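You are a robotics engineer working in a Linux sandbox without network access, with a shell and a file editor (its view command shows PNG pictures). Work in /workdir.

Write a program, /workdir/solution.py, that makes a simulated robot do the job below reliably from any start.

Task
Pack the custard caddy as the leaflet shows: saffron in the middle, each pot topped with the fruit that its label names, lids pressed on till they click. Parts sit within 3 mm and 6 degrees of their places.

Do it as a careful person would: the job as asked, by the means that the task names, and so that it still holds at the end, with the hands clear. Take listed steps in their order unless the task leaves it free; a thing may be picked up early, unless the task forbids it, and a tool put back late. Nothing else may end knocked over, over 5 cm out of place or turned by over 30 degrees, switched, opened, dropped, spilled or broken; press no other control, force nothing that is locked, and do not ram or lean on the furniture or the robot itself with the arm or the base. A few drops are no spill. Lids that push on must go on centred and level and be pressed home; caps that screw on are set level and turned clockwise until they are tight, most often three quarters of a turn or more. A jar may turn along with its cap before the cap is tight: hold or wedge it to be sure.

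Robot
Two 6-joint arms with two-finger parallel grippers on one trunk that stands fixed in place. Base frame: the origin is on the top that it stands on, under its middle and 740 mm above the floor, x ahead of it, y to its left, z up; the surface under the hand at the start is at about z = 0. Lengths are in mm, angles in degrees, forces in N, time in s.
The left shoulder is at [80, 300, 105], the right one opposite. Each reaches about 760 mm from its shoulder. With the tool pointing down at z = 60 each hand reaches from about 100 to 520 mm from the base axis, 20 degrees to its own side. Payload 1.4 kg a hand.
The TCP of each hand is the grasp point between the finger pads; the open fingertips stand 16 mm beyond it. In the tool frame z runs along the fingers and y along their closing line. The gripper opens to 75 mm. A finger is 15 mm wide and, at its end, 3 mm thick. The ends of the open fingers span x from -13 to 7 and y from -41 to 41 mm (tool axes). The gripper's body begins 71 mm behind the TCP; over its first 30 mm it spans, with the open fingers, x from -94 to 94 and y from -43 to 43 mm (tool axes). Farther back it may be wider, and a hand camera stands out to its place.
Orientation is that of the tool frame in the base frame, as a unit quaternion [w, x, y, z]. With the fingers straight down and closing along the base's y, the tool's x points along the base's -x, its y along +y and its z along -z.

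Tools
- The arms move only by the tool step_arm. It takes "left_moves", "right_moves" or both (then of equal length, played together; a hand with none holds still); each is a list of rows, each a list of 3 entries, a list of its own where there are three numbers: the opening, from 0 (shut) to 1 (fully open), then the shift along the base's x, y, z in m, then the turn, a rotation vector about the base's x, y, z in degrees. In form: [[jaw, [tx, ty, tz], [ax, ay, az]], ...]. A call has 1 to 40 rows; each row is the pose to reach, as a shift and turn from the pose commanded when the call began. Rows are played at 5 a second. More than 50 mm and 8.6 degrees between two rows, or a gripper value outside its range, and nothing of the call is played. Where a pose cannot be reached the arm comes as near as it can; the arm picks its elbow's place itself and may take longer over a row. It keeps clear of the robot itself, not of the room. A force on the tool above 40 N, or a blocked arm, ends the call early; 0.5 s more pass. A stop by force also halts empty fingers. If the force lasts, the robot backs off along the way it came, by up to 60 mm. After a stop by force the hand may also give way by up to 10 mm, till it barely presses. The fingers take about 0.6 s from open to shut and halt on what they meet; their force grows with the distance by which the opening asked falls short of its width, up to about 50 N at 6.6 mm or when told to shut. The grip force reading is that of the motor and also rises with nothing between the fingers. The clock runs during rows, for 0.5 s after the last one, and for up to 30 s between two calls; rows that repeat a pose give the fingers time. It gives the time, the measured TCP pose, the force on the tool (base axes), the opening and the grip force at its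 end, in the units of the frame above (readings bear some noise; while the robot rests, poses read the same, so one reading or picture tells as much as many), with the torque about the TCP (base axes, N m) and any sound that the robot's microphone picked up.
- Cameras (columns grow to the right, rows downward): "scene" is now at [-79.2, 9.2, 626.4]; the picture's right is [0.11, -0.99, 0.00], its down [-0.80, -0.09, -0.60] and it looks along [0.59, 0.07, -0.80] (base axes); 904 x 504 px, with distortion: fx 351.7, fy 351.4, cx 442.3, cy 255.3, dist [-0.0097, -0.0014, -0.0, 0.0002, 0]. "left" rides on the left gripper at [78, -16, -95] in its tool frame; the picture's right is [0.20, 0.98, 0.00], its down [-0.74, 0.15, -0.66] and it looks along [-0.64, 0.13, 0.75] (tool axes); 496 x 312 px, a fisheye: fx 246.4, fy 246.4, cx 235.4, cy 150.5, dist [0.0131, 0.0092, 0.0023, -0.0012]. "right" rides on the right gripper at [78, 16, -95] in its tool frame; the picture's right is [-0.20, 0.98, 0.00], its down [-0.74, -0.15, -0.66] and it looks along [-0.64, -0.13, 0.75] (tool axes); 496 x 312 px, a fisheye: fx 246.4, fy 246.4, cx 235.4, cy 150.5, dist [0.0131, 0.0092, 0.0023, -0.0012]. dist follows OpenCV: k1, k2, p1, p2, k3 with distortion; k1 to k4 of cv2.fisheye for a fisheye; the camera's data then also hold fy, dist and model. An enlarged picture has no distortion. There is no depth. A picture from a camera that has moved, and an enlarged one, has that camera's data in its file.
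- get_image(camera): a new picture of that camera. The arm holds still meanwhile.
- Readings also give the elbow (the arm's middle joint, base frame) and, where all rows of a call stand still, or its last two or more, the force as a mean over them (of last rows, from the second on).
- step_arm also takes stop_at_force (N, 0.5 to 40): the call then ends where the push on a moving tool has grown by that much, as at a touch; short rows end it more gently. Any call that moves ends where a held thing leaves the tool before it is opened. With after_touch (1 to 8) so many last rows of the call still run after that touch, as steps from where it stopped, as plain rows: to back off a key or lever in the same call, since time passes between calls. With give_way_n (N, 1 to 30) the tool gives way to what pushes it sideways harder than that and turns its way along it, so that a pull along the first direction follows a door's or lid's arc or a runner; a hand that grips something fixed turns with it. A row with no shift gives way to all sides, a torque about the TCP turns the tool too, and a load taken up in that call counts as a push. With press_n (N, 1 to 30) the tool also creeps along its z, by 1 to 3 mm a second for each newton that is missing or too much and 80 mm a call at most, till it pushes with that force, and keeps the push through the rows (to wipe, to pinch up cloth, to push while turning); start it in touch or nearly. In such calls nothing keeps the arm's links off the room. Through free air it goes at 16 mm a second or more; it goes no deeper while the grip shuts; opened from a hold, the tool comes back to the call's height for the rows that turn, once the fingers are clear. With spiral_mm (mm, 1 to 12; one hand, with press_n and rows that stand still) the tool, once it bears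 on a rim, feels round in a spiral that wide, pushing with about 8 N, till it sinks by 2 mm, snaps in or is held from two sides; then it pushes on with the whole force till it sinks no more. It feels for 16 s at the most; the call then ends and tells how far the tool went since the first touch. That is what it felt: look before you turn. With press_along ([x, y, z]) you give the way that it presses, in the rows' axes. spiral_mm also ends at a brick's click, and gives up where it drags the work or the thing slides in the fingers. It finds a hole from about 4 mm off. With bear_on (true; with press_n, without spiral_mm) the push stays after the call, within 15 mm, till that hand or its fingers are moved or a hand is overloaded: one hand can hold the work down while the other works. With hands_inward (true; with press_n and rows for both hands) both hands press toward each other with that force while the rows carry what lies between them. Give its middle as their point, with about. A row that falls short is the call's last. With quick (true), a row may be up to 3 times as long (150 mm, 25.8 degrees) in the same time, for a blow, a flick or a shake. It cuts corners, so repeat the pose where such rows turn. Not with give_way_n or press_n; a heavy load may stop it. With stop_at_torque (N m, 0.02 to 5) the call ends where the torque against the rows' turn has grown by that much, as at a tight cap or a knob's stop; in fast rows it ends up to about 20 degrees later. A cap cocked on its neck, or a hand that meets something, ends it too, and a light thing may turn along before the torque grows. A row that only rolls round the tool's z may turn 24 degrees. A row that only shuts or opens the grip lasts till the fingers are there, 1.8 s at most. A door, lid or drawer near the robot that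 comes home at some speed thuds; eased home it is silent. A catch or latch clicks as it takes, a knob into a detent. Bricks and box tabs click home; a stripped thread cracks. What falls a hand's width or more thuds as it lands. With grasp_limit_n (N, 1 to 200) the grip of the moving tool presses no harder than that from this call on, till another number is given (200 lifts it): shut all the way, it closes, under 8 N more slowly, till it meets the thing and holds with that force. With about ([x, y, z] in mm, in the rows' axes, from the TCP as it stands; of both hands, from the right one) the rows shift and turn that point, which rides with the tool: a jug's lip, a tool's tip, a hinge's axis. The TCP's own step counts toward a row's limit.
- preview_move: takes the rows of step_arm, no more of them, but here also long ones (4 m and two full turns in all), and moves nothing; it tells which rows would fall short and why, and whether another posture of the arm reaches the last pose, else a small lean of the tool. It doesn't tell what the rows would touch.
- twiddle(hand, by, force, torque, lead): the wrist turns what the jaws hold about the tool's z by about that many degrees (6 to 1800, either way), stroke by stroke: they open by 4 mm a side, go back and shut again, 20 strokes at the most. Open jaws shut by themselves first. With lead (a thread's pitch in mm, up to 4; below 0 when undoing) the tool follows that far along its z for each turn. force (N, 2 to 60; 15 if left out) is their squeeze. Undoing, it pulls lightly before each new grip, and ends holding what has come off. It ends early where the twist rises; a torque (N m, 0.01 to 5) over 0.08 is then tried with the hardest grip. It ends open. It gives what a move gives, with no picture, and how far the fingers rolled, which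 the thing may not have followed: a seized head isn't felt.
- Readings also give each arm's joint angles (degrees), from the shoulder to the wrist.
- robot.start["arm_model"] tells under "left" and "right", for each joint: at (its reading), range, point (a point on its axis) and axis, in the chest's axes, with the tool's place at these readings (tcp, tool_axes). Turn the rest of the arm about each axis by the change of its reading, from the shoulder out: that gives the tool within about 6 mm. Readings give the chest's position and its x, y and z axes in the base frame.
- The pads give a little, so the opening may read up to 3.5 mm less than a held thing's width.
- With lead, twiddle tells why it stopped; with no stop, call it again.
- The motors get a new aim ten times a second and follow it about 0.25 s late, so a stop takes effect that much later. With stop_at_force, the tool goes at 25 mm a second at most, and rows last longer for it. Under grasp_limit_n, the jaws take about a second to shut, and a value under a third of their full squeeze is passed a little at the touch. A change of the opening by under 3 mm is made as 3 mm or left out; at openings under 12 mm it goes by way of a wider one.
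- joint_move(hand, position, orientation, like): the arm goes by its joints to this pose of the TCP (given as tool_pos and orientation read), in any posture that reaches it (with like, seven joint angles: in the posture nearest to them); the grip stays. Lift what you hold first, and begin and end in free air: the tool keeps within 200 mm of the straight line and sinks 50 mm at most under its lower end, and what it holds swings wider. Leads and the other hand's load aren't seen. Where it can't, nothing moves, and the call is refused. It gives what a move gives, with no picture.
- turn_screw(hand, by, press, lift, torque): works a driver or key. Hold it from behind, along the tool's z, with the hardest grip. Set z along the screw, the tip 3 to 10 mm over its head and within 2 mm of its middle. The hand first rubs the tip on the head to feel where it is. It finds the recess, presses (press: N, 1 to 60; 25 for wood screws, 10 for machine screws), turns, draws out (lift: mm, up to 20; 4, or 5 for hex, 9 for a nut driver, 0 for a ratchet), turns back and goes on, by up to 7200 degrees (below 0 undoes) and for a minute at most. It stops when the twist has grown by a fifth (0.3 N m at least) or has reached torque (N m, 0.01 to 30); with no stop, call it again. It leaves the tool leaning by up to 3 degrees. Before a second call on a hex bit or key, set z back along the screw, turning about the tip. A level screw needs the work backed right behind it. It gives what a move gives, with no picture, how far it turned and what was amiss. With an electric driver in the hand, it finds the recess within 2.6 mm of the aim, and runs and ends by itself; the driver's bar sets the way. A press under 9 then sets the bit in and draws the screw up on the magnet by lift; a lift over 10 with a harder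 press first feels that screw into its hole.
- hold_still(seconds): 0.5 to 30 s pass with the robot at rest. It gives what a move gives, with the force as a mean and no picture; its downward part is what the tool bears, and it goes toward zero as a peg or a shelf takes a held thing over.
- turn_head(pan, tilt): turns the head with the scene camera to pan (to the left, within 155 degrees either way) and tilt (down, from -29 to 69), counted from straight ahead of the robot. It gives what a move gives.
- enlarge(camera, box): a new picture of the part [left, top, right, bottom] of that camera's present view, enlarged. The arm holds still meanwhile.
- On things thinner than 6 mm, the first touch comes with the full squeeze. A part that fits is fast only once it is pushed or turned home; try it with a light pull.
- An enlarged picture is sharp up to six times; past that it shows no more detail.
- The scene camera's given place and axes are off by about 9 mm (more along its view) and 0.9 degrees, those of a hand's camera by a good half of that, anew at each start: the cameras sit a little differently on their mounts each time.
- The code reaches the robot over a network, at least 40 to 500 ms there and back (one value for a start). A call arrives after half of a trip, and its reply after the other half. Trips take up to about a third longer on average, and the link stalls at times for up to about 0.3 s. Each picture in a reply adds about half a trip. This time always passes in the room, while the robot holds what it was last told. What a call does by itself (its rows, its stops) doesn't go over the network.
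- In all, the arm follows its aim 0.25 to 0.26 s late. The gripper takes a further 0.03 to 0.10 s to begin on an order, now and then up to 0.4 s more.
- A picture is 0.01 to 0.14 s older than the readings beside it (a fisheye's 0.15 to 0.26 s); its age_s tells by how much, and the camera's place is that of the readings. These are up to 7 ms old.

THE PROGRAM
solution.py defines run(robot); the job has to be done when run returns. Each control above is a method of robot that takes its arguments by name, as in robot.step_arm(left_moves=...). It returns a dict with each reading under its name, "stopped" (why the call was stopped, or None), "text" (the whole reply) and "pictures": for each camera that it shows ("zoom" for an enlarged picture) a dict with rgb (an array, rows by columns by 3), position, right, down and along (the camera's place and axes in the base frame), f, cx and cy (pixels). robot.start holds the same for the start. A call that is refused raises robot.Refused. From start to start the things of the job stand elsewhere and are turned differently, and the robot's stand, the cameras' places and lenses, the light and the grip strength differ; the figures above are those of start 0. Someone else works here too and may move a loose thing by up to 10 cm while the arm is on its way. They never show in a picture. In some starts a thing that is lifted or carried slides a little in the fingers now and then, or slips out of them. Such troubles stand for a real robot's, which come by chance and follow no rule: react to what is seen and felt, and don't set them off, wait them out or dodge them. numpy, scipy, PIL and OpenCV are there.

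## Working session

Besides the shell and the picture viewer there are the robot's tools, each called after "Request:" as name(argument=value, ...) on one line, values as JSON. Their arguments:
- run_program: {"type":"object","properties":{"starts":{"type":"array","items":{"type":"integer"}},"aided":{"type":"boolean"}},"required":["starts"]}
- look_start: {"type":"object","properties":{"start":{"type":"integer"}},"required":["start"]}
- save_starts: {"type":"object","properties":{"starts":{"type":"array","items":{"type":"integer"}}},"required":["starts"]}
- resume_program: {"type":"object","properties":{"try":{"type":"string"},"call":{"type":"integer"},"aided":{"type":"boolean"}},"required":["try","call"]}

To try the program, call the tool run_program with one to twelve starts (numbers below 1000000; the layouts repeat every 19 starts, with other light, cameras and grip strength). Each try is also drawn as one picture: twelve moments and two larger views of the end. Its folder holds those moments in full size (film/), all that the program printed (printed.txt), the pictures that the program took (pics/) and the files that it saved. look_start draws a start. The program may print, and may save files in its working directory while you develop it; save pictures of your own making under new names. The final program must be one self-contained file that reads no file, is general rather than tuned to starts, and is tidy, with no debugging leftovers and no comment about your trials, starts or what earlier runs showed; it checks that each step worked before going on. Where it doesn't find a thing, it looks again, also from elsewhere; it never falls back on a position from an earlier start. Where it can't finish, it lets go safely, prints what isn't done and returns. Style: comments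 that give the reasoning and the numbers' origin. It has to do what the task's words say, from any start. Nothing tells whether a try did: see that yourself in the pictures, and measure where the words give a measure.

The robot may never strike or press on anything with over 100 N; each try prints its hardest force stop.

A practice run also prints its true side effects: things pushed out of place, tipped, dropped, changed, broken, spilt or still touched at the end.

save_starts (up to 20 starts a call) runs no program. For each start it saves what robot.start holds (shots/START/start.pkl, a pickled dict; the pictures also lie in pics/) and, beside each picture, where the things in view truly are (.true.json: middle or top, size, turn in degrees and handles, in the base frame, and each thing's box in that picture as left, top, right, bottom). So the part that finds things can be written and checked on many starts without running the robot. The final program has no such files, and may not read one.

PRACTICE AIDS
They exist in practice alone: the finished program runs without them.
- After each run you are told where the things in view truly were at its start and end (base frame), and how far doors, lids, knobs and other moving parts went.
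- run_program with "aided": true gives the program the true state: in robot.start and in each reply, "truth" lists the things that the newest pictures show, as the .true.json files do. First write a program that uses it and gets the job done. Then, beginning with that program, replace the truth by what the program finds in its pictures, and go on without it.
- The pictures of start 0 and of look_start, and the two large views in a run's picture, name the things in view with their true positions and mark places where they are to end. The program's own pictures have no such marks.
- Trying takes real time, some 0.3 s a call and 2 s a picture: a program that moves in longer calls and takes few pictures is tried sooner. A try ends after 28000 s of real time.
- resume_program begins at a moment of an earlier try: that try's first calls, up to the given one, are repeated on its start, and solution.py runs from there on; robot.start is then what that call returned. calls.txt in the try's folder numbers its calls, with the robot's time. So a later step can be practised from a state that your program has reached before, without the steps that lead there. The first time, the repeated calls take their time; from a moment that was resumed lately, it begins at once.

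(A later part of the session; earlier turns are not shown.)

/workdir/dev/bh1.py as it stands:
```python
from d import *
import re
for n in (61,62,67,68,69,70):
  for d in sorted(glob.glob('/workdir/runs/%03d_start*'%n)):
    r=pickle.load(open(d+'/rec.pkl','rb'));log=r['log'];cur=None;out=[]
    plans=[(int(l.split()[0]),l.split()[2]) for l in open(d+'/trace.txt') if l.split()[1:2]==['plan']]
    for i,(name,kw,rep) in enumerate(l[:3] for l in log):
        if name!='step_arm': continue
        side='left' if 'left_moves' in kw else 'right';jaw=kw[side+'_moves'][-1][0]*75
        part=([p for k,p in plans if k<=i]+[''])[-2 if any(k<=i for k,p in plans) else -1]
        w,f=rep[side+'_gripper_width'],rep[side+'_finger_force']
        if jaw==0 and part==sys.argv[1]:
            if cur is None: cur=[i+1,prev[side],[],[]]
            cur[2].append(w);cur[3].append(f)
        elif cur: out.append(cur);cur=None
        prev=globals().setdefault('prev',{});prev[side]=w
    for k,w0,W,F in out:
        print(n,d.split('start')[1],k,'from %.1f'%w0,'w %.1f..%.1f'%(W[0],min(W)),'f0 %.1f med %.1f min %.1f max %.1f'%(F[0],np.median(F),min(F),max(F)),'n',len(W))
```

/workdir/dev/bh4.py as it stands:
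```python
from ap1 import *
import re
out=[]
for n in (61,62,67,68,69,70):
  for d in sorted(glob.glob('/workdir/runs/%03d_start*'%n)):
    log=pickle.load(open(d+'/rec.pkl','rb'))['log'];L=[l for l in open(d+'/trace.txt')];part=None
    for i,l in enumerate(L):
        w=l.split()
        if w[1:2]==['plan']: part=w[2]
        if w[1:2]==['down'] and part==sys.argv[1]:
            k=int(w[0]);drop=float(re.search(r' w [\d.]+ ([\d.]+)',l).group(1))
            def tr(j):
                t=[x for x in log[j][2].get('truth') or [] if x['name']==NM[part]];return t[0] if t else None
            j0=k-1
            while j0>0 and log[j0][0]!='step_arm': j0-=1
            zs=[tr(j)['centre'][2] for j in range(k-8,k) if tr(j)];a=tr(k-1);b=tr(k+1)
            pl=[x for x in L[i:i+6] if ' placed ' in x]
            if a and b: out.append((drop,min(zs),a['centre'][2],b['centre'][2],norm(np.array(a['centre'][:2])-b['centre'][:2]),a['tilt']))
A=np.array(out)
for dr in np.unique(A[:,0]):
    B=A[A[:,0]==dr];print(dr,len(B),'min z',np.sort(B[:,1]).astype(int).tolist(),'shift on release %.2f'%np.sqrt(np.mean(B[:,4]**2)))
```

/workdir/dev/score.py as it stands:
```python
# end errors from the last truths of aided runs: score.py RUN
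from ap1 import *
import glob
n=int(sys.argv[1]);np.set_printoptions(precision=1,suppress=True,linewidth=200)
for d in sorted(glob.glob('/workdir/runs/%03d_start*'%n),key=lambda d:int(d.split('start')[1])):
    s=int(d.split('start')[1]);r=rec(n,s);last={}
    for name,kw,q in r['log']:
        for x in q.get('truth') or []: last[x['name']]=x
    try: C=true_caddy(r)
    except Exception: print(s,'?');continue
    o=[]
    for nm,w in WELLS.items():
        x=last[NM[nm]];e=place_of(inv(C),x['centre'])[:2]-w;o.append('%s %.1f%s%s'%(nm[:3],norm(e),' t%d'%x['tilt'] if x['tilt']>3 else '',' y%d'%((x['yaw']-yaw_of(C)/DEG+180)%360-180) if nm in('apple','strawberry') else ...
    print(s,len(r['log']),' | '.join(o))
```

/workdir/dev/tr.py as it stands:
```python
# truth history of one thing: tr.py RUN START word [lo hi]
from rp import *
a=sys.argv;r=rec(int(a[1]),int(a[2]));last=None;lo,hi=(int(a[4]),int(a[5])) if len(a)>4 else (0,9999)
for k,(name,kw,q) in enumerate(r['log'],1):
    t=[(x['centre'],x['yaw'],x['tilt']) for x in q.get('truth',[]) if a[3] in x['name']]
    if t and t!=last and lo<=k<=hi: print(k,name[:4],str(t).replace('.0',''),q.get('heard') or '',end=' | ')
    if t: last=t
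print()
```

Request:
run_program(starts=[352,353,354,355,356,357,358,359,360,361,365,367], aided=true)

```text
start 352: the program ran to its end; ended at 947 s after 589 calls; force stops 0; side effects: none; picture: runs/071_start352/film.png
truly, at the start (base frame, mm): custard caddy middle [334.0, 102.0, 15.0], turned -89.0 degrees; saffron tin middle [271.0, 307.0, 30.0], turned -114.0 degrees; custard pot middle [220.0, 404.0, 27.0], turned -126.0 degrees; custard pot middle [319.0, 380.0, 37.0], turned 85.0 degrees; custard pot middle [415.0, 527.0, 32.0], turned -121.0 degrees; custard pot middle [426.0, 399.0, 37.0], turned 22.0 degrees; ripe strawberry middle [191.0, -17.0, 14.0], turned -44.0 degrees; seedless grape middle [387.0, -65.0, 11.0], turned -41.0 degrees; apple piece middle [247.0, -123.0, 16.0], turned 59.0 degrees; banana slice middle [243.0, 513.0, 8.0], turned -12.0 degrees; dome lid middle [329.0, -184.0, 32.0], turned 84.0 degrees; dome lid middle [287.0, -366.0, 26.0], turned 55.0 degrees; dome lid middle [422.0, -270.0, 32.0], turned -55.0 degrees; dome lid middle [434.0, -384.0, 22.0], turned -138.0 degrees; lemon wedge middle [361.0, 287.0, 20.0], turned 170.0 degrees; pot board middle [369.0, 379.0, 5.0], turned -95.0 degrees
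truly, at the end (base frame, mm): custard caddy middle [335.0, 102.0, 15.0], turned -89.0 degrees; saffron tin middle [336.0, 102.0, 31.0], turned 67.0 degrees; custard pot middle [386.0, 153.0, 38.0], turned -110.0 degrees; custard pot middle [387.0, 52.0, 38.0], turned -135.0 degrees; custard pot middle [286.0, 151.0, 38.0], turned 151.0 degrees; custard pot middle [288.0, 51.0, 38.0], turned -2.0 degrees; ripe strawberry middle [287.0, 151.0, 69.0], turned -90.0 degrees; seedless grape middle [288.0, 51.0, 66.0], turned -112.0 degrees; apple piece middle [386.0, 152.0, 66.0], turned -89.0 degrees; banana slice middle [388.0, 53.0, 63.0], turned 82.0 degrees; dome lid middle [286.0, 151.0, 80.0], turned 90.0 degrees; dome lid middle [386.0, 153.0, 80.0], turned -162.0 degrees; dome lid middle [387.0, 52.0, 80.0], turned -69.0 degrees; dome lid middle [288.0, 51.0, 80.0], turned -122.0 degrees; lemon wedge middle [361.0, 287.0, 20.0], turned 170.0 degrees; pot board middle [369.0, 379.0, 5.0], turned -95.0 degrees
The caddy is packed.
calls 589 real 1050 cpu 127

start 353: the program ran to its end; ended at 768 s after 478 calls; force stops 0; side effects: none; picture: runs/071_start353/film.png
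truly, at the start (base frame, mm): custard caddy middle [367.0, 0.0, 15.0], turned -90.0 degrees; saffron tin middle [458.0, 384.0, 30.0], turned -99.0 degrees; custard pot middle [535.0, 261.0, 27.0], turned 66.0 degrees; custard pot middle [312.0, 290.0, 37.0], turned -174.0 degrees; custard pot middle [227.0, 160.0, 32.0], turned -63.0 degrees; custard pot middle [418.0, 271.0, 37.0], turned 90.0 degrees; ripe strawberry middle [225.0, -89.0, 14.0], turned 18.0 degrees; seedless grape middle [468.0, -125.0, 11.0], turned 169.0 degrees; apple piece middle [431.0, -427.0, 11.0], turned 94.0 degrees; banana slice middle [218.0, 271.0, 8.0], turned 165.0 degrees; dome lid middle [318.0, -271.0, 32.0], turned 90.0 degrees; dome lid middle [517.0, -346.0, 26.0], turned -54.0 degrees; dome lid middle [395.0, -314.0, 32.0], turned 81.0 degrees; dome lid middle [238.0, -424.0, 26.0], turned 61.0 degrees; pot board middle [368.0, 275.0, 5.0], turned -90.0 degrees; lid board middle [368.0, -275.0, 5.0], turned -90.0 degrees
truly, at the end (base frame, mm): custard caddy middle [368.0, 0.0, 15.0], turned -90.0 degrees; saffron tin middle [370.0, -1.0, 31.0], turned 176.0 degrees; custard pot middle [319.0, 50.0, 38.0], turned 1.0 degrees; custard pot middle [420.0, 50.0, 38.0], turned -114.0 degrees; custard pot middle [419.0, -50.0, 38.0], turned -107.0 degrees; custard pot middle [319.0, -50.0, 38.0], turned 70.0 degrees; ripe strawberry middle [320.0, 50.0, 69.0], turned -89.0 degrees; seedless grape middle [320.0, -51.0, 66.0], turned 113.0 degrees; apple piece middle [420.0, 49.0, 66.0], turned -91.0 degrees; banana slice middle [421.0, -51.0, 63.0], turned -165.0 degrees; dome lid middle [319.0, -50.0, 79.0], turned 110.0 degrees; dome lid middle [420.0, 50.0, 80.0],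 turned -5.0 degrees; dome lid middle [419.0, -50.0, 79.0], turned 161.0 degrees; dome lid middle [319.0, 50.0, 79.0], turned -59.0 degrees; pot board middle [368.0, 275.0, 5.0], turned -90.0 degrees; lid board middle [368.0, -275.0, 5.0], turned -90.0 degrees
The caddy is packed.
calls 478 real 942 cpu 119

start 354: the program ran to its end; ended at 1046 s after 543 calls; force stops 0; side effects: none; picture: runs/071_start354/film.png
truly, at the start (base frame, mm): custard caddy middle [337.0, 98.0, 15.0], turned -103.0 degrees; saffron tin middle [473.0, 261.0, 30.0], turned -128.0 degrees; custard pot middle [307.0, 522.0, 33.0], turned -45.0 degrees; custard pot middle [318.0, 371.0, 37.0], turned 90.0 degrees; custard pot middle [226.0, 388.0, 32.0], turned -6.0 degrees; custard pot middle [420.0, 390.0, 37.0], turned -13.0 degrees; ripe strawberry middle [210.0, -131.0, 14.0], turned 102.0 degrees; seedless grape middle [367.0, -87.0, 21.0], turned 163.0 degrees; apple piece middle [416.0, -273.0, 21.0], turned 21.0 degrees; banana slice middle [214.0, 320.0, 8.0], turned 124.0 degrees; dome lid middle [340.0, -189.0, 32.0], turned -61.0 degrees; dome lid middle [342.0, -320.0, 29.0], turned 130.0 degrees; dome lid middle [422.0, -170.0, 32.0], turned 93.0 degrees; dome lid middle [509.0, -248.0, 29.0], turned 157.0 degrees; lemon wedge middle [368.0, 283.0, 20.0], turned 175.0 degrees; pot board middle [368.0, 375.0, 5.0], turned -90.0 degrees
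truly, at the end (base frame, mm): custard caddy middle [337.0, 98.0, 15.0], turned -103.0 degrees; saffron tin middle [340.0, 98.0, 31.0], turned -165.0 degrees; custard pot middle [302.0, 158.0, 38.0], turned -178.0 degrees; custard pot middle [377.0, 37.0, 38.0], turned 77.0 degrees; custard pot middle [400.0, 135.0, 38.0], turned 92.0 degrees; custard pot middle [279.0, 60.0, 38.0], turned -121.0 degrees; ripe strawberry middle [301.0, 158.0, 69.0], turned -106.0 degrees; seedless grape middle [278.0, 60.0, 66.0], turned -142.0 degrees; apple piece middle [401.0, 136.0, 66.0], turned -102.0 degrees; banana slice middle [378.0, 37.0, 63.0], turned 36.0 degrees; dome lid middle [377.0, 37.0, 79.0], turned -70.0 degrees; dome lid middle [301.0, 158.0, 80.0], turned -109.0 degrees; dome lid middle [279.0, 60.0, 79.0], turned 111.0 degrees; dome lid middle [400.0, 135.0, 79.0], turned -150.0 degrees; pot board middle [368.0, 375.0, 5.0], turned -90.0 degrees; lemon wedge middle [368.0, 282.0, 20.0], turned 175.0 degrees
Starting afresh: the pot slipped in the fingers.
Starting afresh: the pot slipped in the fingers.
The caddy is packed.
calls 543 real 1166 cpu 166

start 355: the program ran to its end; ended at 924 s after 489 calls; force stops 0; side effects: none; picture: runs/071_start355/film.png
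truly, at the start (base frame, mm): custard caddy middle [334.0, 35.0, 15.0], turned -96.0 degrees; saffron tin middle [219.0, 225.0, 18.0], turned -82.0 degrees; custard pot middle [323.0, 462.0, 27.0], turned 44.0 degrees; custard pot middle [318.0, 298.0, 37.0], turned 95.0 degrees; custard pot middle [223.0, 332.0, 32.0], turned -24.0 degrees; custard pot middle [400.0, 302.0, 37.0], turned 118.0 degrees; ripe strawberry middle [205.0, -207.0, 14.0], turned -137.0 degrees; seedless grape middle [479.0, -129.0, 11.0], turned 33.0 degrees; apple piece middle [192.0, -135.0, 11.0], turned 126.0 degrees; banana slice middle [449.0, 371.0, 18.0], turned 93.0 degrees; dome lid middle [318.0, -271.0, 32.0], turned 90.0 degrees; dome lid middle [325.0, -437.0, 22.0], turned 93.0 degrees; dome lid middle [418.0, -271.0, 32.0], turned 90.0 degrees; dome lid middle [479.0, -420.0, 27.0], turned 173.0 degrees; pot board middle [368.0, 305.0, 5.0], turned -85.0 degrees; lid board middle [368.0, -275.0, 5.0], turned -90.0 degrees
truly, at the end (base frame, mm): custard caddy middle [334.0, 35.0, 15.0], turned -96.0 degrees; saffron tin middle [336.0, 34.0, 31.0], turned 57.0 degrees; custard pot middle [381.0, -20.0, 38.0], turned -78.0 degrees; custard pot middle [281.0, -10.0, 38.0], turned 72.0 degrees; custard pot middle [293.0, 90.0, 38.0], turned -125.0 degrees; custard pot middle [391.0, 79.0, 38.0], turned 116.0 degrees; ripe strawberry middle [293.0, 90.0, 69.0], turned -99.0 degrees; seedless grape middle [281.0, -9.0, 66.0], turned 20.0 degrees; apple piece middle [392.0, 78.0, 66.0], turned -96.0 degrees; banana slice middle [382.0, -22.0, 63.0], turned 32.0 degrees; dome lid middle [381.0, -20.0, 80.0], turned 69.0 degrees; dome lid middle [281.0, -10.0, 80.0],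 turned 71.0 degrees; dome lid middle [293.0, 90.0, 80.0], turned 103.0 degrees; dome lid middle [391.0, 79.0, 79.0], turned -76.0 degrees; lid board middle [368.0, -275.0, 5.0], turned -90.0 degrees; pot board middle [368.0, 305.0, 5.0], turned -85.0 degrees
The caddy is packed.
calls 489 real 913 cpu 99

start 356: the program ran to its end; ended at 1031 s after 530 calls; force stops 0; side effects: none; picture: runs/071_start356/film.png
truly, at the start (base frame, mm): custard caddy middle [346.0, 10.0, 15.0], turned -72.0 degrees; saffron tin middle [370.0, 455.0, 20.0], turned 173.0 degrees; custard pot middle [274.0, 222.0, 37.0], turned 91.0 degrees; custard pot middle [318.0, 303.0, 37.0], turned 90.0 degrees; custard pot middle [526.0, 277.0, 27.0], turned -12.0 degrees; custard pot middle [418.0, 303.0, 37.0], turned 90.0 degrees; ripe strawberry middle [202.0, -156.0, 14.0], turned -143.0 degrees; seedless grape middle [401.0, -371.0, 21.0], turned -175.0 degrees; apple piece middle [512.0, -365.0, 11.0], turned -176.0 degrees; banana slice middle [460.0, 158.0, 14.0], turned 176.0 degrees; dome lid middle [325.0, -278.0, 32.0], turned -76.0 degrees; dome lid middle [521.0, -270.0, 22.0], turned -143.0 degrees; dome lid middle [412.0, -279.0, 32.0], turned 84.0 degrees; dome lid middle [372.0, -452.0, 22.0], turned 40.0 degrees; pot board middle [368.0, 307.0, 5.0], turned -90.0 degrees; lid board middle [363.0, -271.0, 5.0], turned -91.0 degrees
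truly, at the end (base frame, mm): custard caddy middle [346.0, 10.0, 15.0], turned -72.0 degrees; saffron tin middle [348.0, 11.0, 31.0], turned 90.0 degrees; custard pot middle [411.0, -22.0, 38.0], turned 108.0 degrees; custard pot middle [316.0, -53.0, 38.0], turned 72.0 degrees; custard pot middle [285.0, 43.0, 38.0], turned -20.0 degrees; custard pot middle [382.0, 73.0, 38.0], turned 112.0 degrees; ripe strawberry middle [286.0, 43.0, 69.0], turned -72.0 degrees; seedless grape middle [316.0, -53.0, 66.0], turned -130.0 degrees; apple piece middle [381.0, 73.0, 66.0], turned -72.0 degrees; banana slice middle [414.0, -24.0, 63.0], turned 129.0 degrees; dome lid middle [285.0, 43.0, 79.0], turned -59.0 degrees; dome lid middle [316.0, -53.0, 79.0], turned -66.0 degrees; dome lid middle [411.0, -22.0, 79.0], turned 82.0 degrees; dome lid middle [382.0, 73.0, 79.0], turned 137.0 degrees; pot board middle [368.0, 307.0, 5.0], turned -90.0 degrees; lid board middle [363.0, -271.0, 5.0], turned -91.0 degrees
The caddy is packed.
calls 530 real 1160 cpu 164

start 357: the program ran to its end; ended at 790 s after 485 calls; force stops 0; side effects: none; picture: runs/071_start357/film.png
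truly, at the start (base frame, mm): custard caddy middle [335.0, -2.0, 15.0], turned -98.0 degrees; saffron tin middle [224.0, 179.0, 20.0], turned 83.0 degrees; custard pot middle [276.0, 440.0, 27.0], turned -172.0 degrees; custard pot middle [318.0, 271.0, 37.0], turned 90.0 degrees; custard pot middle [506.0, 282.0, 32.0], turned -33.0 degrees; custard pot middle [399.0, 268.0, 37.0], turned 116.0 degrees; ripe strawberry middle [210.0, -202.0, 14.0], turned 138.0 degrees; seedless grape middle [451.0, -350.0, 21.0], turned -53.0 degrees; apple piece middle [502.0, -389.0, 15.0], turned -103.0 degrees; banana slice middle [261.0, 272.0, 18.0], turned 102.0 degrees; dome lid middle [328.0, -249.0, 32.0], turned -87.0 degrees; dome lid middle [383.0, -414.0, 30.0], turned -5.0 degrees; dome lid middle [418.0, -271.0, 32.0], turned 90.0 degrees; dome lid middle [525.0, -293.0, 22.0], turned 17.0 degrees; pot board middle [368.0, 275.0, 5.0], turned -90.0 degrees; lid board middle [368.0, -275.0, 5.0], turned -90.0 degrees
truly, at the end (base frame, mm): custard caddy middle [335.0, -2.0, 15.0], turned -98.0 degrees; saffron tin middle [336.0, -2.0, 31.0], turned 141.0 degrees; custard pot middle [379.0, -59.0, 38.0], turned 81.0 degrees; custard pot middle [281.0, -45.0, 38.0], turned -42.0 degrees; custard pot middle [294.0, 54.0, 38.0], turned -58.0 degrees; custard pot middle [393.0, 41.0, 38.0], turned 129.0 degrees; ripe strawberry middle [294.0, 54.0, 69.0], turned -98.0 degrees; seedless grape middle [279.0, -45.0, 66.0], turned 25.0 degrees; apple piece middle [394.0, 41.0, 66.0], turned -98.0 degrees; banana slice middle [379.0, -59.0, 63.0], turned 100.0 degrees; dome lid middle [294.0, 54.0, 79.0], turned -73.0 degrees; dome lid middle [393.0, 41.0, 80.0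], turned 117.0 degrees; dome lid middle [379.0, -59.0, 80.0], turned 69.0 degrees; dome lid middle [281.0, -45.0, 79.0], turned 95.0 degrees; pot board middle [368.0, 275.0, 5.0], turned -90.0 degrees; lid board middle [368.0, -275.0, 5.0], turned -90.0 degrees
The caddy is packed.
calls 485 real 934 cpu 111

start 358: the program ran to its end; ended at 1294 s after 634 calls; force stops 0; side effects: none; picture: runs/071_start358/film.png
truly, at the start (base frame, mm): custard caddy middle [314.0, -109.0, 15.0], turned 177.0 degrees; saffron tin middle [454.0, 66.0, 30.0], turned -88.0 degrees; custard pot middle [414.0, 321.0, 27.0], turned 153.0 degrees; custard pot middle [320.0, 148.0, 37.0], turned 92.0 degrees; custard pot middle [512.0, 186.0, 32.0], turned 150.0 degrees; custard pot middle [417.0, 199.0, 37.0], turned 166.0 degrees; ripe strawberry middle [288.0, -285.0, 24.0], turned 90.0 degrees; seedless grape middle [218.0, -378.0, 11.0], turned -25.0 degrees; apple piece middle [235.0, -320.0, 16.0], turned -92.0 degrees; banana slice middle [235.0, 258.0, 14.0], turned 75.0 degrees; dome lid middle [318.0, -371.0, 32.0], turned 90.0 degrees; dome lid middle [354.0, -551.0, 22.0], turned -101.0 degrees; dome lid middle [418.0, -371.0, 32.0], turned 90.0 degrees; dome lid middle [354.0, -444.0, 32.0], turned -179.0 degrees; lid board middle [368.0, -375.0, 5.0], turned -90.0 degrees; pot board middle [370.0, 154.0, 5.0], turned -88.0 degrees
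truly, at the end (base frame, mm): custard caddy middle [314.0, -109.0, 15.0], turned 177.0 degrees; saffron tin middle [314.0, -113.0, 31.0], turned -141.0 degrees; custard pot middle [366.0, -65.0, 38.0], turned 149.0 degrees; custard pot middle [361.0, -165.0, 38.0], turned 79.0 degrees; custard pot middle [267.0, -59.0, 38.0], turned 102.0 degrees; custard pot middle [260.0, -159.0, 38.0], turned 87.0 degrees; ripe strawberry middle [368.0, -65.0, 69.0], turned 177.0 degrees; seedless grape middle [268.0, -58.0, 66.0], turned 51.0 degrees; apple piece middle [361.0, -163.0, 66.0], turned 177.0 degrees; banana slice middle [261.0, -159.0, 63.0], turned 73.0 degrees; dome lid middle [366.0, -65.0, 79.0], turned -179.0 degrees; dome lid middle [260.0, -159.0, 79.0], turned 30.0 degrees; dome lid middle [267.0, -59.0, 79.0], turned 156.0 degrees; dome lid middle [361.0, -165.0, 79.0], turned -93.0 degrees; lid board middle [368.0, -375.0, 5.0], turned -90.0 degrees; pot board middle [370.0, 154.0, 5.0], turned -88.0 degrees
Starting afresh: the left arm was stopped: something is in its way.
The caddy is packed.
calls 634 real 1289 cpu 186

start 359: the program ran to its end; ended at 1102 s after 616 calls; force stops 0; side effects: none; picture: runs/071_start359/film.png
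truly, at the start (base frame, mm): custard caddy middle [317.0, 0.0, 15.0], turned -90.0 degrees; saffron tin middle [214.0, 129.0, 25.0], turned 175.0 degrees; custard pot middle [483.0, 284.0, 27.0], turned -61.0 degrees; custard pot middle [268.0, 271.0, 37.0], turned 90.0 degrees; custard pot middle [355.0, 416.0, 34.0], turned 64.0 degrees; custard pot middle [361.0, 320.0, 37.0], turned 13.0 degrees; ripe strawberry middle [164.0, -107.0, 14.0], turned 43.0 degrees; seedless grape middle [221.0, -129.0, 11.0], turned -79.0 degrees; apple piece middle [171.0, -162.0, 11.0], turned 165.0 degrees; banana slice middle [265.0, 400.0, 18.0], turned -91.0 degrees; dome lid middle [268.0, -271.0, 32.0], turned 90.0 degrees; dome lid middle [285.0, -399.0, 32.0], turned -61.0 degrees; dome lid middle [368.0, -271.0, 32.0], turned 90.0 degrees; dome lid middle [371.0, -160.0, 32.0], turned -90.0 degrees; pot board middle [318.0, 275.0, 5.0], turned -90.0 degrees; lid board middle [318.0, -275.0, 5.0], turned -90.0 degrees
truly, at the end (base frame, mm): custard caddy middle [318.0, 0.0, 15.0], turned -90.0 degrees; saffron tin middle [320.0, 1.0, 31.0], turned -63.0 degrees; custard pot middle [369.0, 50.0, 38.0], turned 178.0 degrees; custard pot middle [270.0, -50.0, 38.0], turned -31.0 degrees; custard pot middle [269.0, 50.0, 38.0], turned -66.0 degrees; custard pot middle [370.0, -50.0, 38.0], turned -82.0 degrees; ripe strawberry middle [270.0, 51.0, 69.0], turned -92.0 degrees; seedless grape middle [269.0, -50.0, 66.0], turned -109.0 degrees; apple piece middle [370.0, 51.0, 66.0], turned -90.0 degrees; banana slice middle [370.0, -50.0, 63.0], turned -72.0 degrees; dome lid middle [270.0, -50.0, 79.0], turned 95.0 degrees; dome lid middle [370.0, -50.0, 80.0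], turned -81.0 degrees; dome lid middle [269.0, 50.0, 79.0], turned 105.0 degrees; dome lid middle [370.0, 50.0, 80.0], turned -144.0 degrees; pot board middle [318.0, 275.0, 5.0], turned -90.0 degrees; lid board middle [318.0, -275.0, 5.0], turned -90.0 degrees
Starting afresh: the tin isn't where it was.
Starting afresh: something is in the fingers' way at the apple.
Starting afresh: something is in the fingers' way at the apple.
The caddy is packed.
calls 616 real 1319 cpu 251

start 360: the program ran to its end; ended at 1130 s after 558 calls; force stops 0; side effects: none; picture: runs/071_start360/film.png
truly, at the start (base frame, mm): custard caddy middle [349.0, 67.0, 15.0], turned 180.0 degrees; saffron tin middle [398.0, 233.0, 30.0], turned -90.0 degrees; custard pot middle [384.0, 471.0, 33.0], turned 86.0 degrees; custard pot middle [258.0, 311.0, 37.0], turned 45.0 degrees; custard pot middle [268.0, 501.0, 27.0], turned 80.0 degrees; custard pot middle [368.0, 321.0, 37.0], turned 90.0 degrees; ripe strawberry middle [147.0, -161.0, 14.0], turned -19.0 degrees; seedless grape middle [207.0, -81.0, 21.0], turned 168.0 degrees; apple piece middle [201.0, -140.0, 21.0], turned 101.0 degrees; dome lid middle [264.0, -221.0, 32.0], turned -8.0 degrees; dome lid middle [234.0, -308.0, 32.0], turned -55.0 degrees; dome lid middle [366.0, -201.0, 32.0], turned 89.0 degrees; dome lid middle [350.0, -102.0, 32.0], turned -131.0 degrees; pot board middle [318.0, 325.0, 5.0], turned -90.0 degrees; lemon wedge middle [318.0, 233.0, 20.0], turned 175.0 degrees; lid board middle [315.0, -204.0, 5.0], turned -91.0 degrees
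truly, at the end (base frame, mm): custard caddy middle [349.0, 67.0, 15.0], turned 180.0 degrees; saffron tin middle [349.0, 64.0, 31.0], turned -100.0 degrees; custard pot middle [299.0, 115.0, 38.0], turned -19.0 degrees; custard pot middle [299.0, 14.0, 38.0], turned -155.0 degrees; custard pot middle [399.0, 115.0, 38.0], turned -4.0 degrees; custard pot middle [399.0, 14.0, 38.0], turned 65.0 degrees; ripe strawberry middle [400.0, 115.0, 69.0], turned -176.0 degrees; seedless grape middle [299.0, 114.0, 66.0], turned 169.0 degrees; apple piece middle [400.0, 14.0, 66.0], turned -179.0 degrees; banana slice middle [298.0, 15.0, 63.0], turned 97.0 degrees; dome lid middle [399.0, 14.0, 80.0], turned -27.0 degrees; dome lid middle [298.0, 14.0, 80.0], turned -45.0 degrees; dome lid middle [299.0, 115.0, 79.0], turned 164.0 degrees; dome lid middle [399.0, 115.0, 79.0], turned -110.0 degrees; pot board middle [318.0, 325.0, 5.0], turned -90.0 degrees; lemon wedge middle [318.0, 232.0, 20.0], turned 175.0 degrees
Starting afresh: the tin isn't where it was.
The caddy is packed.
calls 558 real 1140 cpu 161

start 361: the program ran to its end; ended at 882 s after 523 calls; force stops 0; side effects: none; picture: runs/071_start361/film.png
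truly, at the start (base frame, mm): custard caddy middle [363.0, 12.0, 15.0], turned -98.0 degrees; saffron tin middle [507.0, 365.0, 24.0], turned 95.0 degrees; custard pot middle [252.0, 399.0, 37.0], turned -126.0 degrees; custard pot middle [318.0, 271.0, 37.0], turned 90.0 degrees; custard pot middle [428.0, 454.0, 27.0], turned 8.0 degrees; custard pot middle [418.0, 271.0, 37.0], turned 90.0 degrees; ripe strawberry middle [203.0, -130.0, 14.0], turned 112.0 degrees; seedless grape middle [500.0, -259.0, 11.0], turned -29.0 degrees; apple piece middle [344.0, -179.0, 21.0], turned 54.0 degrees; banana slice middle [239.0, 218.0, 14.0], turned 165.0 degrees; dome lid middle [345.0, -267.0, 32.0], turned -3.0 degrees; dome lid middle [298.0, -455.0, 22.0], turned 41.0 degrees; dome lid middle [418.0, -261.0, 32.0], turned 89.0 degrees; dome lid middle [420.0, -441.0, 22.0], turned 89.0 degrees; pot board middle [368.0, 275.0, 5.0], turned -90.0 degrees; lid board middle [368.0, -264.0, 5.0], turned -91.0 degrees
truly, at the end (base frame, mm): custard caddy middle [363.0, 12.0, 15.0], turned -98.0 degrees; saffron tin middle [366.0, 11.0, 31.0], turned 52.0 degrees; custard pot middle [309.0, -30.0, 38.0], turned 1.0 degrees; custard pot middle [422.0, 54.0, 38.0], turned -153.0 degrees; custard pot middle [322.0, 68.0, 38.0], turned -51.0 degrees; custard pot middle [407.0, -45.0, 38.0], turned 91.0 degrees; ripe strawberry middle [324.0, 69.0, 69.0], turned -100.0 degrees; seedless grape middle [308.0, -30.0, 66.0], turned 6.0 degrees; apple piece middle [421.0, 55.0, 66.0], turned -99.0 degrees; banana slice middle [408.0, -44.0, 63.0], turned -136.0 degrees; dome lid middle [407.0, -45.0, 79.0], turned -11.0 degrees; dome lid middle [422.0, 54.0, 79.0], turned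 98.0 degrees; dome lid middle [322.0, 68.0, 79.0], turned 95.0 degrees; dome lid middle [308.0, -30.0, 80.0], turned 105.0 degrees; pot board middle [368.0, 275.0, 5.0], turned -90.0 degrees; lid board middle [368.0, -264.0, 5.0], turned -91.0 degrees
Starting afresh: something is in the fingers' way at the grape.
The caddy is packed.
calls 523 real 1090 cpu 147

start 365: the program ran to its end; ended at 823 s after 493 calls; force stops 0; side effects: none; picture: runs/071_start365/film.png
truly, at the start (base frame, mm): custard caddy middle [362.0, -56.0, 15.0], turned -93.0 degrees; saffron tin middle [372.0, 399.0, 20.0], turned 7.0 degrees; custard pot middle [252.0, 318.0, 37.0], turned 38.0 degrees; custard pot middle [318.0, 221.0, 37.0], turned 90.0 degrees; custard pot middle [447.0, 324.0, 37.0], turned 102.0 degrees; custard pot middle [409.0, 197.0, 37.0], turned -148.0 degrees; ripe strawberry middle [188.0, -218.0, 14.0], turned 104.0 degrees; seedless grape middle [479.0, -416.0, 21.0], turned 100.0 degrees; apple piece middle [445.0, -478.0, 11.0], turned -21.0 degrees; banana slice middle [468.0, 76.0, 14.0], turned 175.0 degrees; dome lid middle [314.0, -361.0, 32.0], turned 70.0 degrees; dome lid middle [327.0, -477.0, 22.0], turned 154.0 degrees; dome lid middle [423.0, -311.0, 32.0], turned 90.0 degrees; dome lid middle [377.0, -216.0, 32.0], turned 169.0 degrees; lid board middle [373.0, -315.0, 5.0], turned -90.0 degrees; pot board middle [368.0, 225.0, 5.0], turned -90.0 degrees
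truly, at the end (base frame, mm): custard caddy middle [362.0, -56.0, 15.0], turned -93.0 degrees; saffron tin middle [364.0, -57.0, 31.0], turned -61.0 degrees; custard pot middle [317.0, -5.0, 38.0], turned 140.0 degrees; custard pot middle [311.0, -104.0, 38.0], turned 82.0 degrees; custard pot middle [411.0, -109.0, 38.0], turned 100.0 degrees; custard pot middle [417.0, -9.0, 38.0], turned -142.0 degrees; ripe strawberry middle [317.0, -3.0, 69.0], turned -90.0 degrees; seedless grape middle [311.0, -103.0, 66.0], turned 158.0 degrees; apple piece middle [416.0, -9.0, 66.0], turned -94.0 degrees; banana slice middle [411.0, -109.0, 63.0], turned 40.0 degrees; dome lid middle [411.0, -109.0, 79.0], turned 62.0 degrees; dome lid middle [311.0, -104.0, 80.0], turned 11.0 degrees; dome lid middle [317.0, -5.0, 80.0], turned 112.0 degrees; dome lid middle [417.0, -9.0, 80.0], turned 122.0 degrees; lid board middle [373.0, -315.0, 5.0], turned -90.0 degrees; pot board middle [368.0, 225.0, 5.0], turned -90.0 degrees
The caddy is packed.
calls 493 real 972 cpu 112

start 367: the program ran to its end; ended at 1165 s after 566 calls; force stops 0; side effects: none; picture: runs/071_start367/film.png
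truly, at the start (base frame, mm): custard caddy middle [364.0, 85.0, 15.0], turned -84.0 degrees; saffron tin middle [454.0, -62.0, 30.0], turned -4.0 degrees; custard pot middle [289.0, 553.0, 27.0], turned 175.0 degrees; custard pot middle [318.0, 387.0, 37.0], turned -10.0 degrees; custard pot middle [394.0, 554.0, 27.0], turned 20.0 degrees; custard pot middle [422.0, 413.0, 37.0], turned -113.0 degrees; ripe strawberry middle [199.0, -100.0, 14.0], turned -5.0 degrees; seedless grape middle [373.0, 226.0, 11.0], turned -179.0 degrees; apple piece middle [498.0, -217.0, 18.0], turned 18.0 degrees; banana slice middle [231.0, 454.0, 14.0], turned -94.0 degrees; dome lid middle [337.0, -214.0, 32.0], turned -105.0 degrees; dome lid middle [351.0, -362.0, 22.0], turned 58.0 degrees; dome lid middle [418.0, -171.0, 32.0], turned 90.0 degrees; dome lid middle [491.0, -310.0, 27.0], turned -68.0 degrees; lemon wedge middle [368.0, 283.0, 20.0], turned 175.0 degrees; pot board middle [368.0, 375.0, 5.0], turned -90.0 degrees
truly, at the end (base frame, mm): custard caddy middle [364.0, 85.0, 15.0], turned -84.0 degrees; saffron tin middle [366.0, 85.0, 31.0], turned 22.0 degrees; custard pot middle [411.0, 141.0, 38.0], turned 166.0 degrees; custard pot middle [421.0, 41.0, 38.0], turned -59.0 degrees; custard pot middle [312.0, 131.0, 38.0], turned -51.0 degrees; custard pot middle [321.0, 31.0, 38.0], turned -142.0 degrees; ripe strawberry middle [312.0, 131.0, 69.0], turned -81.0 degrees; seedless grape middle [322.0, 30.0, 66.0], turned 60.0 degrees; apple piece middle [412.0, 140.0, 66.0], turned -84.0 degrees; banana slice middle [421.0, 40.0, 63.0], turned -112.0 degrees; dome lid middle [421.0, 41.0, 80.0], turned -125.0 degrees; dome lid middle [321.0, 31.0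, 79.0], turned 69.0 degrees; dome lid middle [312.0, 131.0, 79.0], turned 106.0 degrees; dome lid middle [411.0, 141.0, 79.0], turned 27.0 degrees; pot board middle [368.0, 375.0, 5.0], turned -90.0 degrees; lemon wedge middle [368.0, 283.0, 20.0], turned 175.0 degrees
Starting afresh: the pot isn't where it was.
The caddy is packed.
calls 566 real 1271 cpu 198
```

```bash
cd /workdir/dev; python3 score.py 71; sed -i 's/for n in (61,62,67,68,69,70)/for n in (71,)/' bh1.py bh4.py; python3 bh1.py banana; python3 bh4.py banana
```

```text
352 589 app 0.5 y0 | ban 0.7 | str 1.0 y0 | gra 0.5
353 478 app 0.9 y0 | ban 1.8 | str 0.4 y1 | gra 1.2
354 543 app 1.9 y1 | ban 1.3 | str 1.2 y-2 | gra 1.4
355 489 app 1.1 y0 | ban 2.0 | str 0.9 y-2 | gra 0.7
356 530 app 0.1 y0 | ban 3.3 | str 0.3 y0 | gra 0.7
357 485 app 1.1 y0 | ban 0.7 | str 0.1 y0 | gra 1.5
358 634 app 2.0 y0 | ban 0.3 | str 1.5 y0 | gra 1.8
359 616 app 0.8 y0 | ban 0.3 | str 1.2 y-2 | gra 0.9
360 558 app 1.2 y1 | ban 1.0 | str 1.2 y4 | gra 0.5
361 523 app 1.3 y0 | ban 1.2 | str 1.4 y-1 | gra 0.7
365 493 app 0.7 y0 | ban 0.4 | str 1.2 y3 | gra 1.1
367 566 app 1.0 y0 | ban 0.9 | str 0.5 y3 | gra 1.4
71 352 319 from 48.0 w 26.5..26.5 f0 1.8 med 1.4 min 1.2 max 2.1 n 10
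71 352 339 from 32.5 w 24.5..24.5 f0 4.1 med 3.8 min 3.7 max 4.1 n 6
71 353 276 from 47.7 w 26.7..26.7 f0 1.5 med 1.6 min 1.1 max 1.9 n 7
71 354 338 from 48.0 w 27.1..27.1 f0 1.0 med 0.9 min 0.6 max 1.3 n 7
71 355 299 from 48.3 w 27.5..27.5 f0 0.4 med 0.5 min 0.3 max 1.4 n 6
71 356 268 from 47.6 w 25.1..25.1 f0 2.6 med 3.0 min 2.6 max 3.4 n 6
71 356 288 from 48.1 w 27.6..27.4 f0 2.0 med 1.1 min 0.7 max 2.0 n 7
71 357 288 from 47.8 w 27.0..27.0 f0 1.2 med 1.0 min 0.4 max 1.3 n 10
71 358 390 from 48.4 w 27.6..27.6 f0 0.5 med 0.9 min 0.3 max 1.7 n 18
71 358 469 from 47.6 w 26.9..26.9 f0 1.6 med 1.4 min 1.3 max 1.6 n 5
71 359 428 from 47.7 w 25.1..25.1 f0 2.4 med 2.8 min 2.4 max 3.1 n 6
71 360 337 from 48.3 w 27.4..27.4 f0 0.7 med 0.9 min 0.7 max 1.3 n 10
71 360 394 from 36.5 w 27.4..27.4 f0 0.5 med 0.5 min 0.2 max 0.9 n 8
71 361 279 from 48.1 w 27.4..27.4 f0 0.9 med 1.2 min 0.9 max 1.5 n 10
71 365 250 from 47.5 w 26.8..26.8 f0 1.4 med 1.5 min 1.2 max 1.6 n 5
71 365 266 from 47.9 w 27.2..27.2 f0 1.3 med 1.1 min 0.9 max 1.3 n 8
71 365 283 from 33.1 w 26.5..26.5 f0 1.2 med 1.2 min 1.1 max 1.5 n 3
71 367 341 from 48.3 w 26.6..26.6 f0 1.7 med 1.3 min 1.2 max 1.7 n 5
71 367 370 from 47.6 w 26.8..26.8 f0 1.5 med 1.3 min 0.9 max 1.7 n 11
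3.5 12 min z [63, 63, 63, 64, 64, 64, 64, 65, 65, 66, 66, 67] shift on release 0.65
4.5 1 min z [63] shift on release 0.00
5.0 2 min z [65, 69] shift on release 0.71
```

```bash
cd /workdir/dev; awk '$1>=255 && $1<=330' ../runs/071_start356/trace.txt | cut -c1-230; python3 tr.py 71 356 banana 280 530
```

```text
263 inspect banana sc 0.80 sh 1.00 d [ 0.8  1.2 -0.2] [ 0.5 -0.   0.4] tilt 91
267 inspect banana sc 0.72 sh 1.00 d [-0.8 -0.5  0.5] [ 1.1 -0.1 -0.8] tilt 92
267 before grip [-0.3  1.2 -0.8] [-1.   0.3  0.7] F [0.6, 0.4, 0.3] w 47.6   
268 gripped w 25.1 f 2.6
270 in hand banana sc 0.70 sh 0.63 d [-0.4 -0.6  0.4] [-0.3  0.   0.4] tilt 92 (0.70 0.70)
276 plan banana banana cost 13.8 left final (True, True, 0) lean 52 at [465. 225.  25.]
278 inspect banana sc 0.86 sh 1.00 d [-0.1 -0.7  1.1] [   0.    -1.8 -179.9] tilt 89
278 seeds [-0.0, 1.0, -0.02]
281 inspect banana sc 0.85 sh 1.00 d [-0.4  1.   0.8] [   0.5 -179.7    2.1] tilt 90
281 seeds [-0.0, 1.0, -0.0]
283 inspect banana sc 0.83 sh 1.00 d [-0.  -1.4  1. ] [ 0.2  0.  -0.2] tilt 90
287 inspect banana sc 0.93 sh 1.00 d [ 0.3  0.2 -0.7] [ 0.1 -0.   0.2] tilt 90
287 before grip [-0.2 -2.  -0. ] [-0.  -0.3 -0.5] F [-0.6, -0.2, 1.9] w 48.1   
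288 gripped w 27.6 f 2.0
290 in hand banana sc 1.00 sh 0.56 d [-0.1  0.5 -0.2] [-0.7 -0.  -0.3] tilt 91 (1.00 1.00)
294 in hand banana sc 0.99 sh 0.56 d [ 0.1 -0.2  0.5] [ 0.9 -0.2  0. ] tilt 0 (0.99 0.99)
295 caddy caddy sc 0.52 sh 0.11 d [-1.9  0.1 -0.8] [ 0.2  0.1 -0.4] tilt 0
297 in hand banana sc 0.99 sh 0.56 d [ 0.1 -0.2  0.5] [ 0.8 -0.2 -0. ] tilt 0 (0.99 1.00)
298 caddy caddy sc 0.53 sh 0.10 d [ 0.1 -0.  -0. ] [ 0.1 -0.1 -0. ] tilt 0
300 caddy caddy sc 0.58 sh 0.07 d [ 0.1 -0.1  0. ] [ 0. -0.  0.] tilt 0
300 down [ 0.9 -0.1  0.5] [-0.   0.2  0.2] F [0.5, 0.3, 0.7] w 27.4 5.0  
302 caddy caddy sc 0.56 sh 0.07 d [0.1 0.  0. ] [-0. -0.  0.] tilt 0
303 placed banana sc 0.87 sh 0.96 d [ 0.1  0.5 -0.3] [ 0.6  0.3 -0. ] tilt 1 (0.87 0.87) TRUE tilt 0 z [55.0, 71.0] local [53.  50.7 63. ] yaw -159 seen [49.5 50.3 62.9] yaw 100
306 caddy caddy sc 0.69 sh 0.55 d [ 1.4 -0.2  1.1] [-0.2  0.1  0.3] tilt 0
307 placed banana sc 0.73 sh 1.00 d [ 1.4 -1.3  0. ] [-1.2 -0.3 -0. ] tilt 1 (0.73 0.75) TRUE tilt 0 z [55.0, 71.0] local [53.  50.7 63. ] yaw -159 seen [51.7 50.9 63.2] yaw 100
307 plan strawberry strawberry cost 6.0 right final (True, False, 0) lean 15 at [ 216. -150.   15.]
310 inspect strawberry sc 0.83 sh 1.00 d [-1.7  0.2 -0.3] [0.  0.  0.6] tilt 0
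313 inspect strawberry sc 0.63 sh 1.00 d [1.  0.6 0.8] [0. 0. 0.] tilt 0
315 inspect strawberry sc 0.80 sh 1.00 d [ 0.1 -0.7 -0.4] [0.  0.  0.3] tilt 0
321 inspect strawberry sc 0.76 sh 1.00 d [-0.1 -0.2 -0.7] [0.  0.  2.7] tilt 0
321 before grip [-1.1 -0.6 -0.8] [-0.1  0.3  0.3] F [-0.5, 1.1, 0.4] w 49.7   
322 gripped w 31.1 f 1.6
324 in hand strawberry sc 0.88 sh 0.67 d [-0.1 -1.3  0.4] [ 0.   0.  -1.1] tilt 0 (0.88 0.90)
326 in hand strawberry sc 0.85 sh 0.66 d [ 1.3 -0.6  0.4] [-0.   0.  -0.4] tilt 0 (0.85 0.87)
327 caddy caddy sc 0.87 sh 0.33 d [-1.6  2.  -1.4] [0.  0.2 0.1] tilt 0
329 in hand strawberry sc 0.89 sh 0.67 d [ 1.2 -0.6  0.4] [-0.  -0.  -1.4] tilt 1 (0.89 0.89)
330 caddy caddy sc 0.95 sh 0.33 d [ 0.3 -0.4  0.1] [-0.1 -0.1 -0. ] tilt 0
288 step [([447, 222, 24], 0, 90)]  | 289 step [([448, 222, 63], 1, 90)]  | 291 step [([435, 128, 93], 178, 65)]  | 292 step [([421, 7, 104], 138, 12)]  | 293 step [([414, -23, 87], 129, 1)]  | 296 step [([411, -22, 76], 129, 0)]  | 299 step [([413, -24, 69], 129, 0)]  | 301 step [([413, -24, 63], 129, 0)]  | 434 step [([414, -24, 63], 129, 0)]  | 
```

```bash
cd /workdir/dev; cat raw.py; python3 raw.py 71 358 372 392; cat tr.py
```

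```text
# raw.py RUN START lo hi : replies
from rp import *
r=rec(int(sys.argv[1]),int(sys.argv[2]))
for k,(name,kw,q) in enumerate(r['log'],1):
    if int(sys.argv[3])<=k<=int(sys.argv[4]):
        if name=='step_arm':
            side='left' if 'left_moves' in kw else 'right';m=kw[side+'_moves']
            print(k,side,len(m),'jaw %.1f'%(m[-1][0]*75),np.round(np.array(m[-1][1])*1000,1),{a:b for a,b in kw.items() if 'moves' not in a},'->',q[side+'_tool_pos'],'w',q[side+'_gripper_width'],'f',q[side+'_finger_force'],'F',q[side+'_force'],q.get('heard') or '',(q['stopped'] or '')[:70])
        else: print(k,name)
372 left 4 jaw 47.9 [0. 0. 0.] {'grasp_limit_n': 200} -> [225.9, 255.2, 117.6] w 48.4 f 0.1 F [-0.4, -0.5, 0.6]  
373 left 4 jaw 51.9 [0. 0. 0.] {'grasp_limit_n': 200} -> [225.9, 255.3, 117.7] w 52.3 f 0.1 F [0.5, 0.0, 0.0]  
374 left 4 jaw 47.9 [0. 0. 0.] {'grasp_limit_n': 200} -> [226.4, 255.2, 117.6] w 48.4 f 0.0 F [0.5, -0.8, 0.8]  
375 left 4 jaw 51.9 [0. 0. 0.] {'grasp_limit_n': 200} -> [226.4, 255.3, 117.9] w 52.3 f 0.0 F [-1.8, -0.9, -1.0]  
376 left 4 jaw 47.9 [0. 0. 0.] {'grasp_limit_n': 200} -> [226.5, 255.3, 117.8] w 48.4 f 0.1 F [-0.5, 0.1, -0.2]  
377 left 4 jaw 51.9 [0. 0. 0.] {'grasp_limit_n': 200} -> [226.9, 255.0, 117.7] w 52.3 f 0.0 F [-0.2, 0.2, -0.3]  
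378 left 4 jaw 47.9 [0. 0. 0.] {'grasp_limit_n': 200} -> [226.9, 255.0, 117.8] w 48.4 f 0.1 F [-0.4, 0.5, 0.0]  
379 left 4 jaw 51.9 [0. 0. 0.] {'grasp_limit_n': 200} -> [226.9, 255.0, 117.8] w 52.3 f 0.2 F [-0.1, 0.2, 0.3]  
380 left 4 jaw 47.9 [0. 0. 0.] {'grasp_limit_n': 200} -> [226.9, 255.1, 117.8] w 48.4 f 0.1 F [-0.8, -0.3, 0.1]  
381 left 4 jaw 51.9 [0. 0. 0.] {'grasp_limit_n': 200} -> [226.9, 255.1, 117.8] w 52.3 f 0.0 F [0.1, -0.6, 0.2]  
382 left 4 jaw 47.9 [0. 0. 0.] {'grasp_limit_n': 200} -> [226.9, 255.1, 117.8] w 48.4 f 0.0 F [1.0, 0.2, 0.5]  
383 left 4 jaw 47.9 [ -1.8   3.4 -43.8] {} -> [224.0, 257.4, 76.5] w 48.4 f 0.1 F [0.1, 0.3, 0.9]  
384 enlarge
385 left 7 jaw 47.9 [  3.1   2.9 -29.6] {} -> [227.2, 260.9, 47.2] w 48.4 f 0.0 F [2.0, 0.1, 1.1]  
386 left 3 jaw 47.9 [ 2.8 -1.   1.6] {} -> [227.5, 260.7, 46.7] w 48.4 f 0.1 F [0.0, 0.0, -0.5]  
387 left 5 jaw 47.9 [ -0.6   2.  -21. ] {} -> [228.9, 262.5, 28.0] w 48.4 f 0.0 F [-0.6, -0.5, 0.5]  
388 left 3 jaw 47.9 [ 4.7 -2.4  2.3] {} -> [231.6, 261.0, 27.9] w 48.4 f 0.1 F [-0.2, 0.0, -1.1]  
389 enlarge
390 left 4 jaw 0.0 [-2.   0.3 -0.7] {'grasp_limit_n': 1} -> [231.7, 261.0, 27.8] w 27.6 f 0.5 F [-0.2, 0.9, 0.3]  
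391 left 8 jaw 0.0 [ 1.9  0.3 42.7] {} -> [233.8, 261.7, 68.4] w 27.6 f 0.8 F [0.2, -0.3, -0.3]  
392 enlarge
# truth history of one thing: tr.py RUN START word [lo hi]
from rp import *
a=sys.argv;r=rec(int(a[1]),int(a[2]));last=None;lo,hi=(int(a[4]),int(a[5])) if len(a)>4 else (0,9999)
for k,(name,kw,q) in enumerate(r['log'],1):
    t=[(x['centre'],x['yaw'],x['tilt']) for x in q.get('truth',[]) if a[3] in x['name']]
    if t and t!=last and lo<=k<=hi: print(k,name[:4],str(t).replace('.0',''),q.get('heard') or '',end=' | ')
    if t: last=t
print()
```

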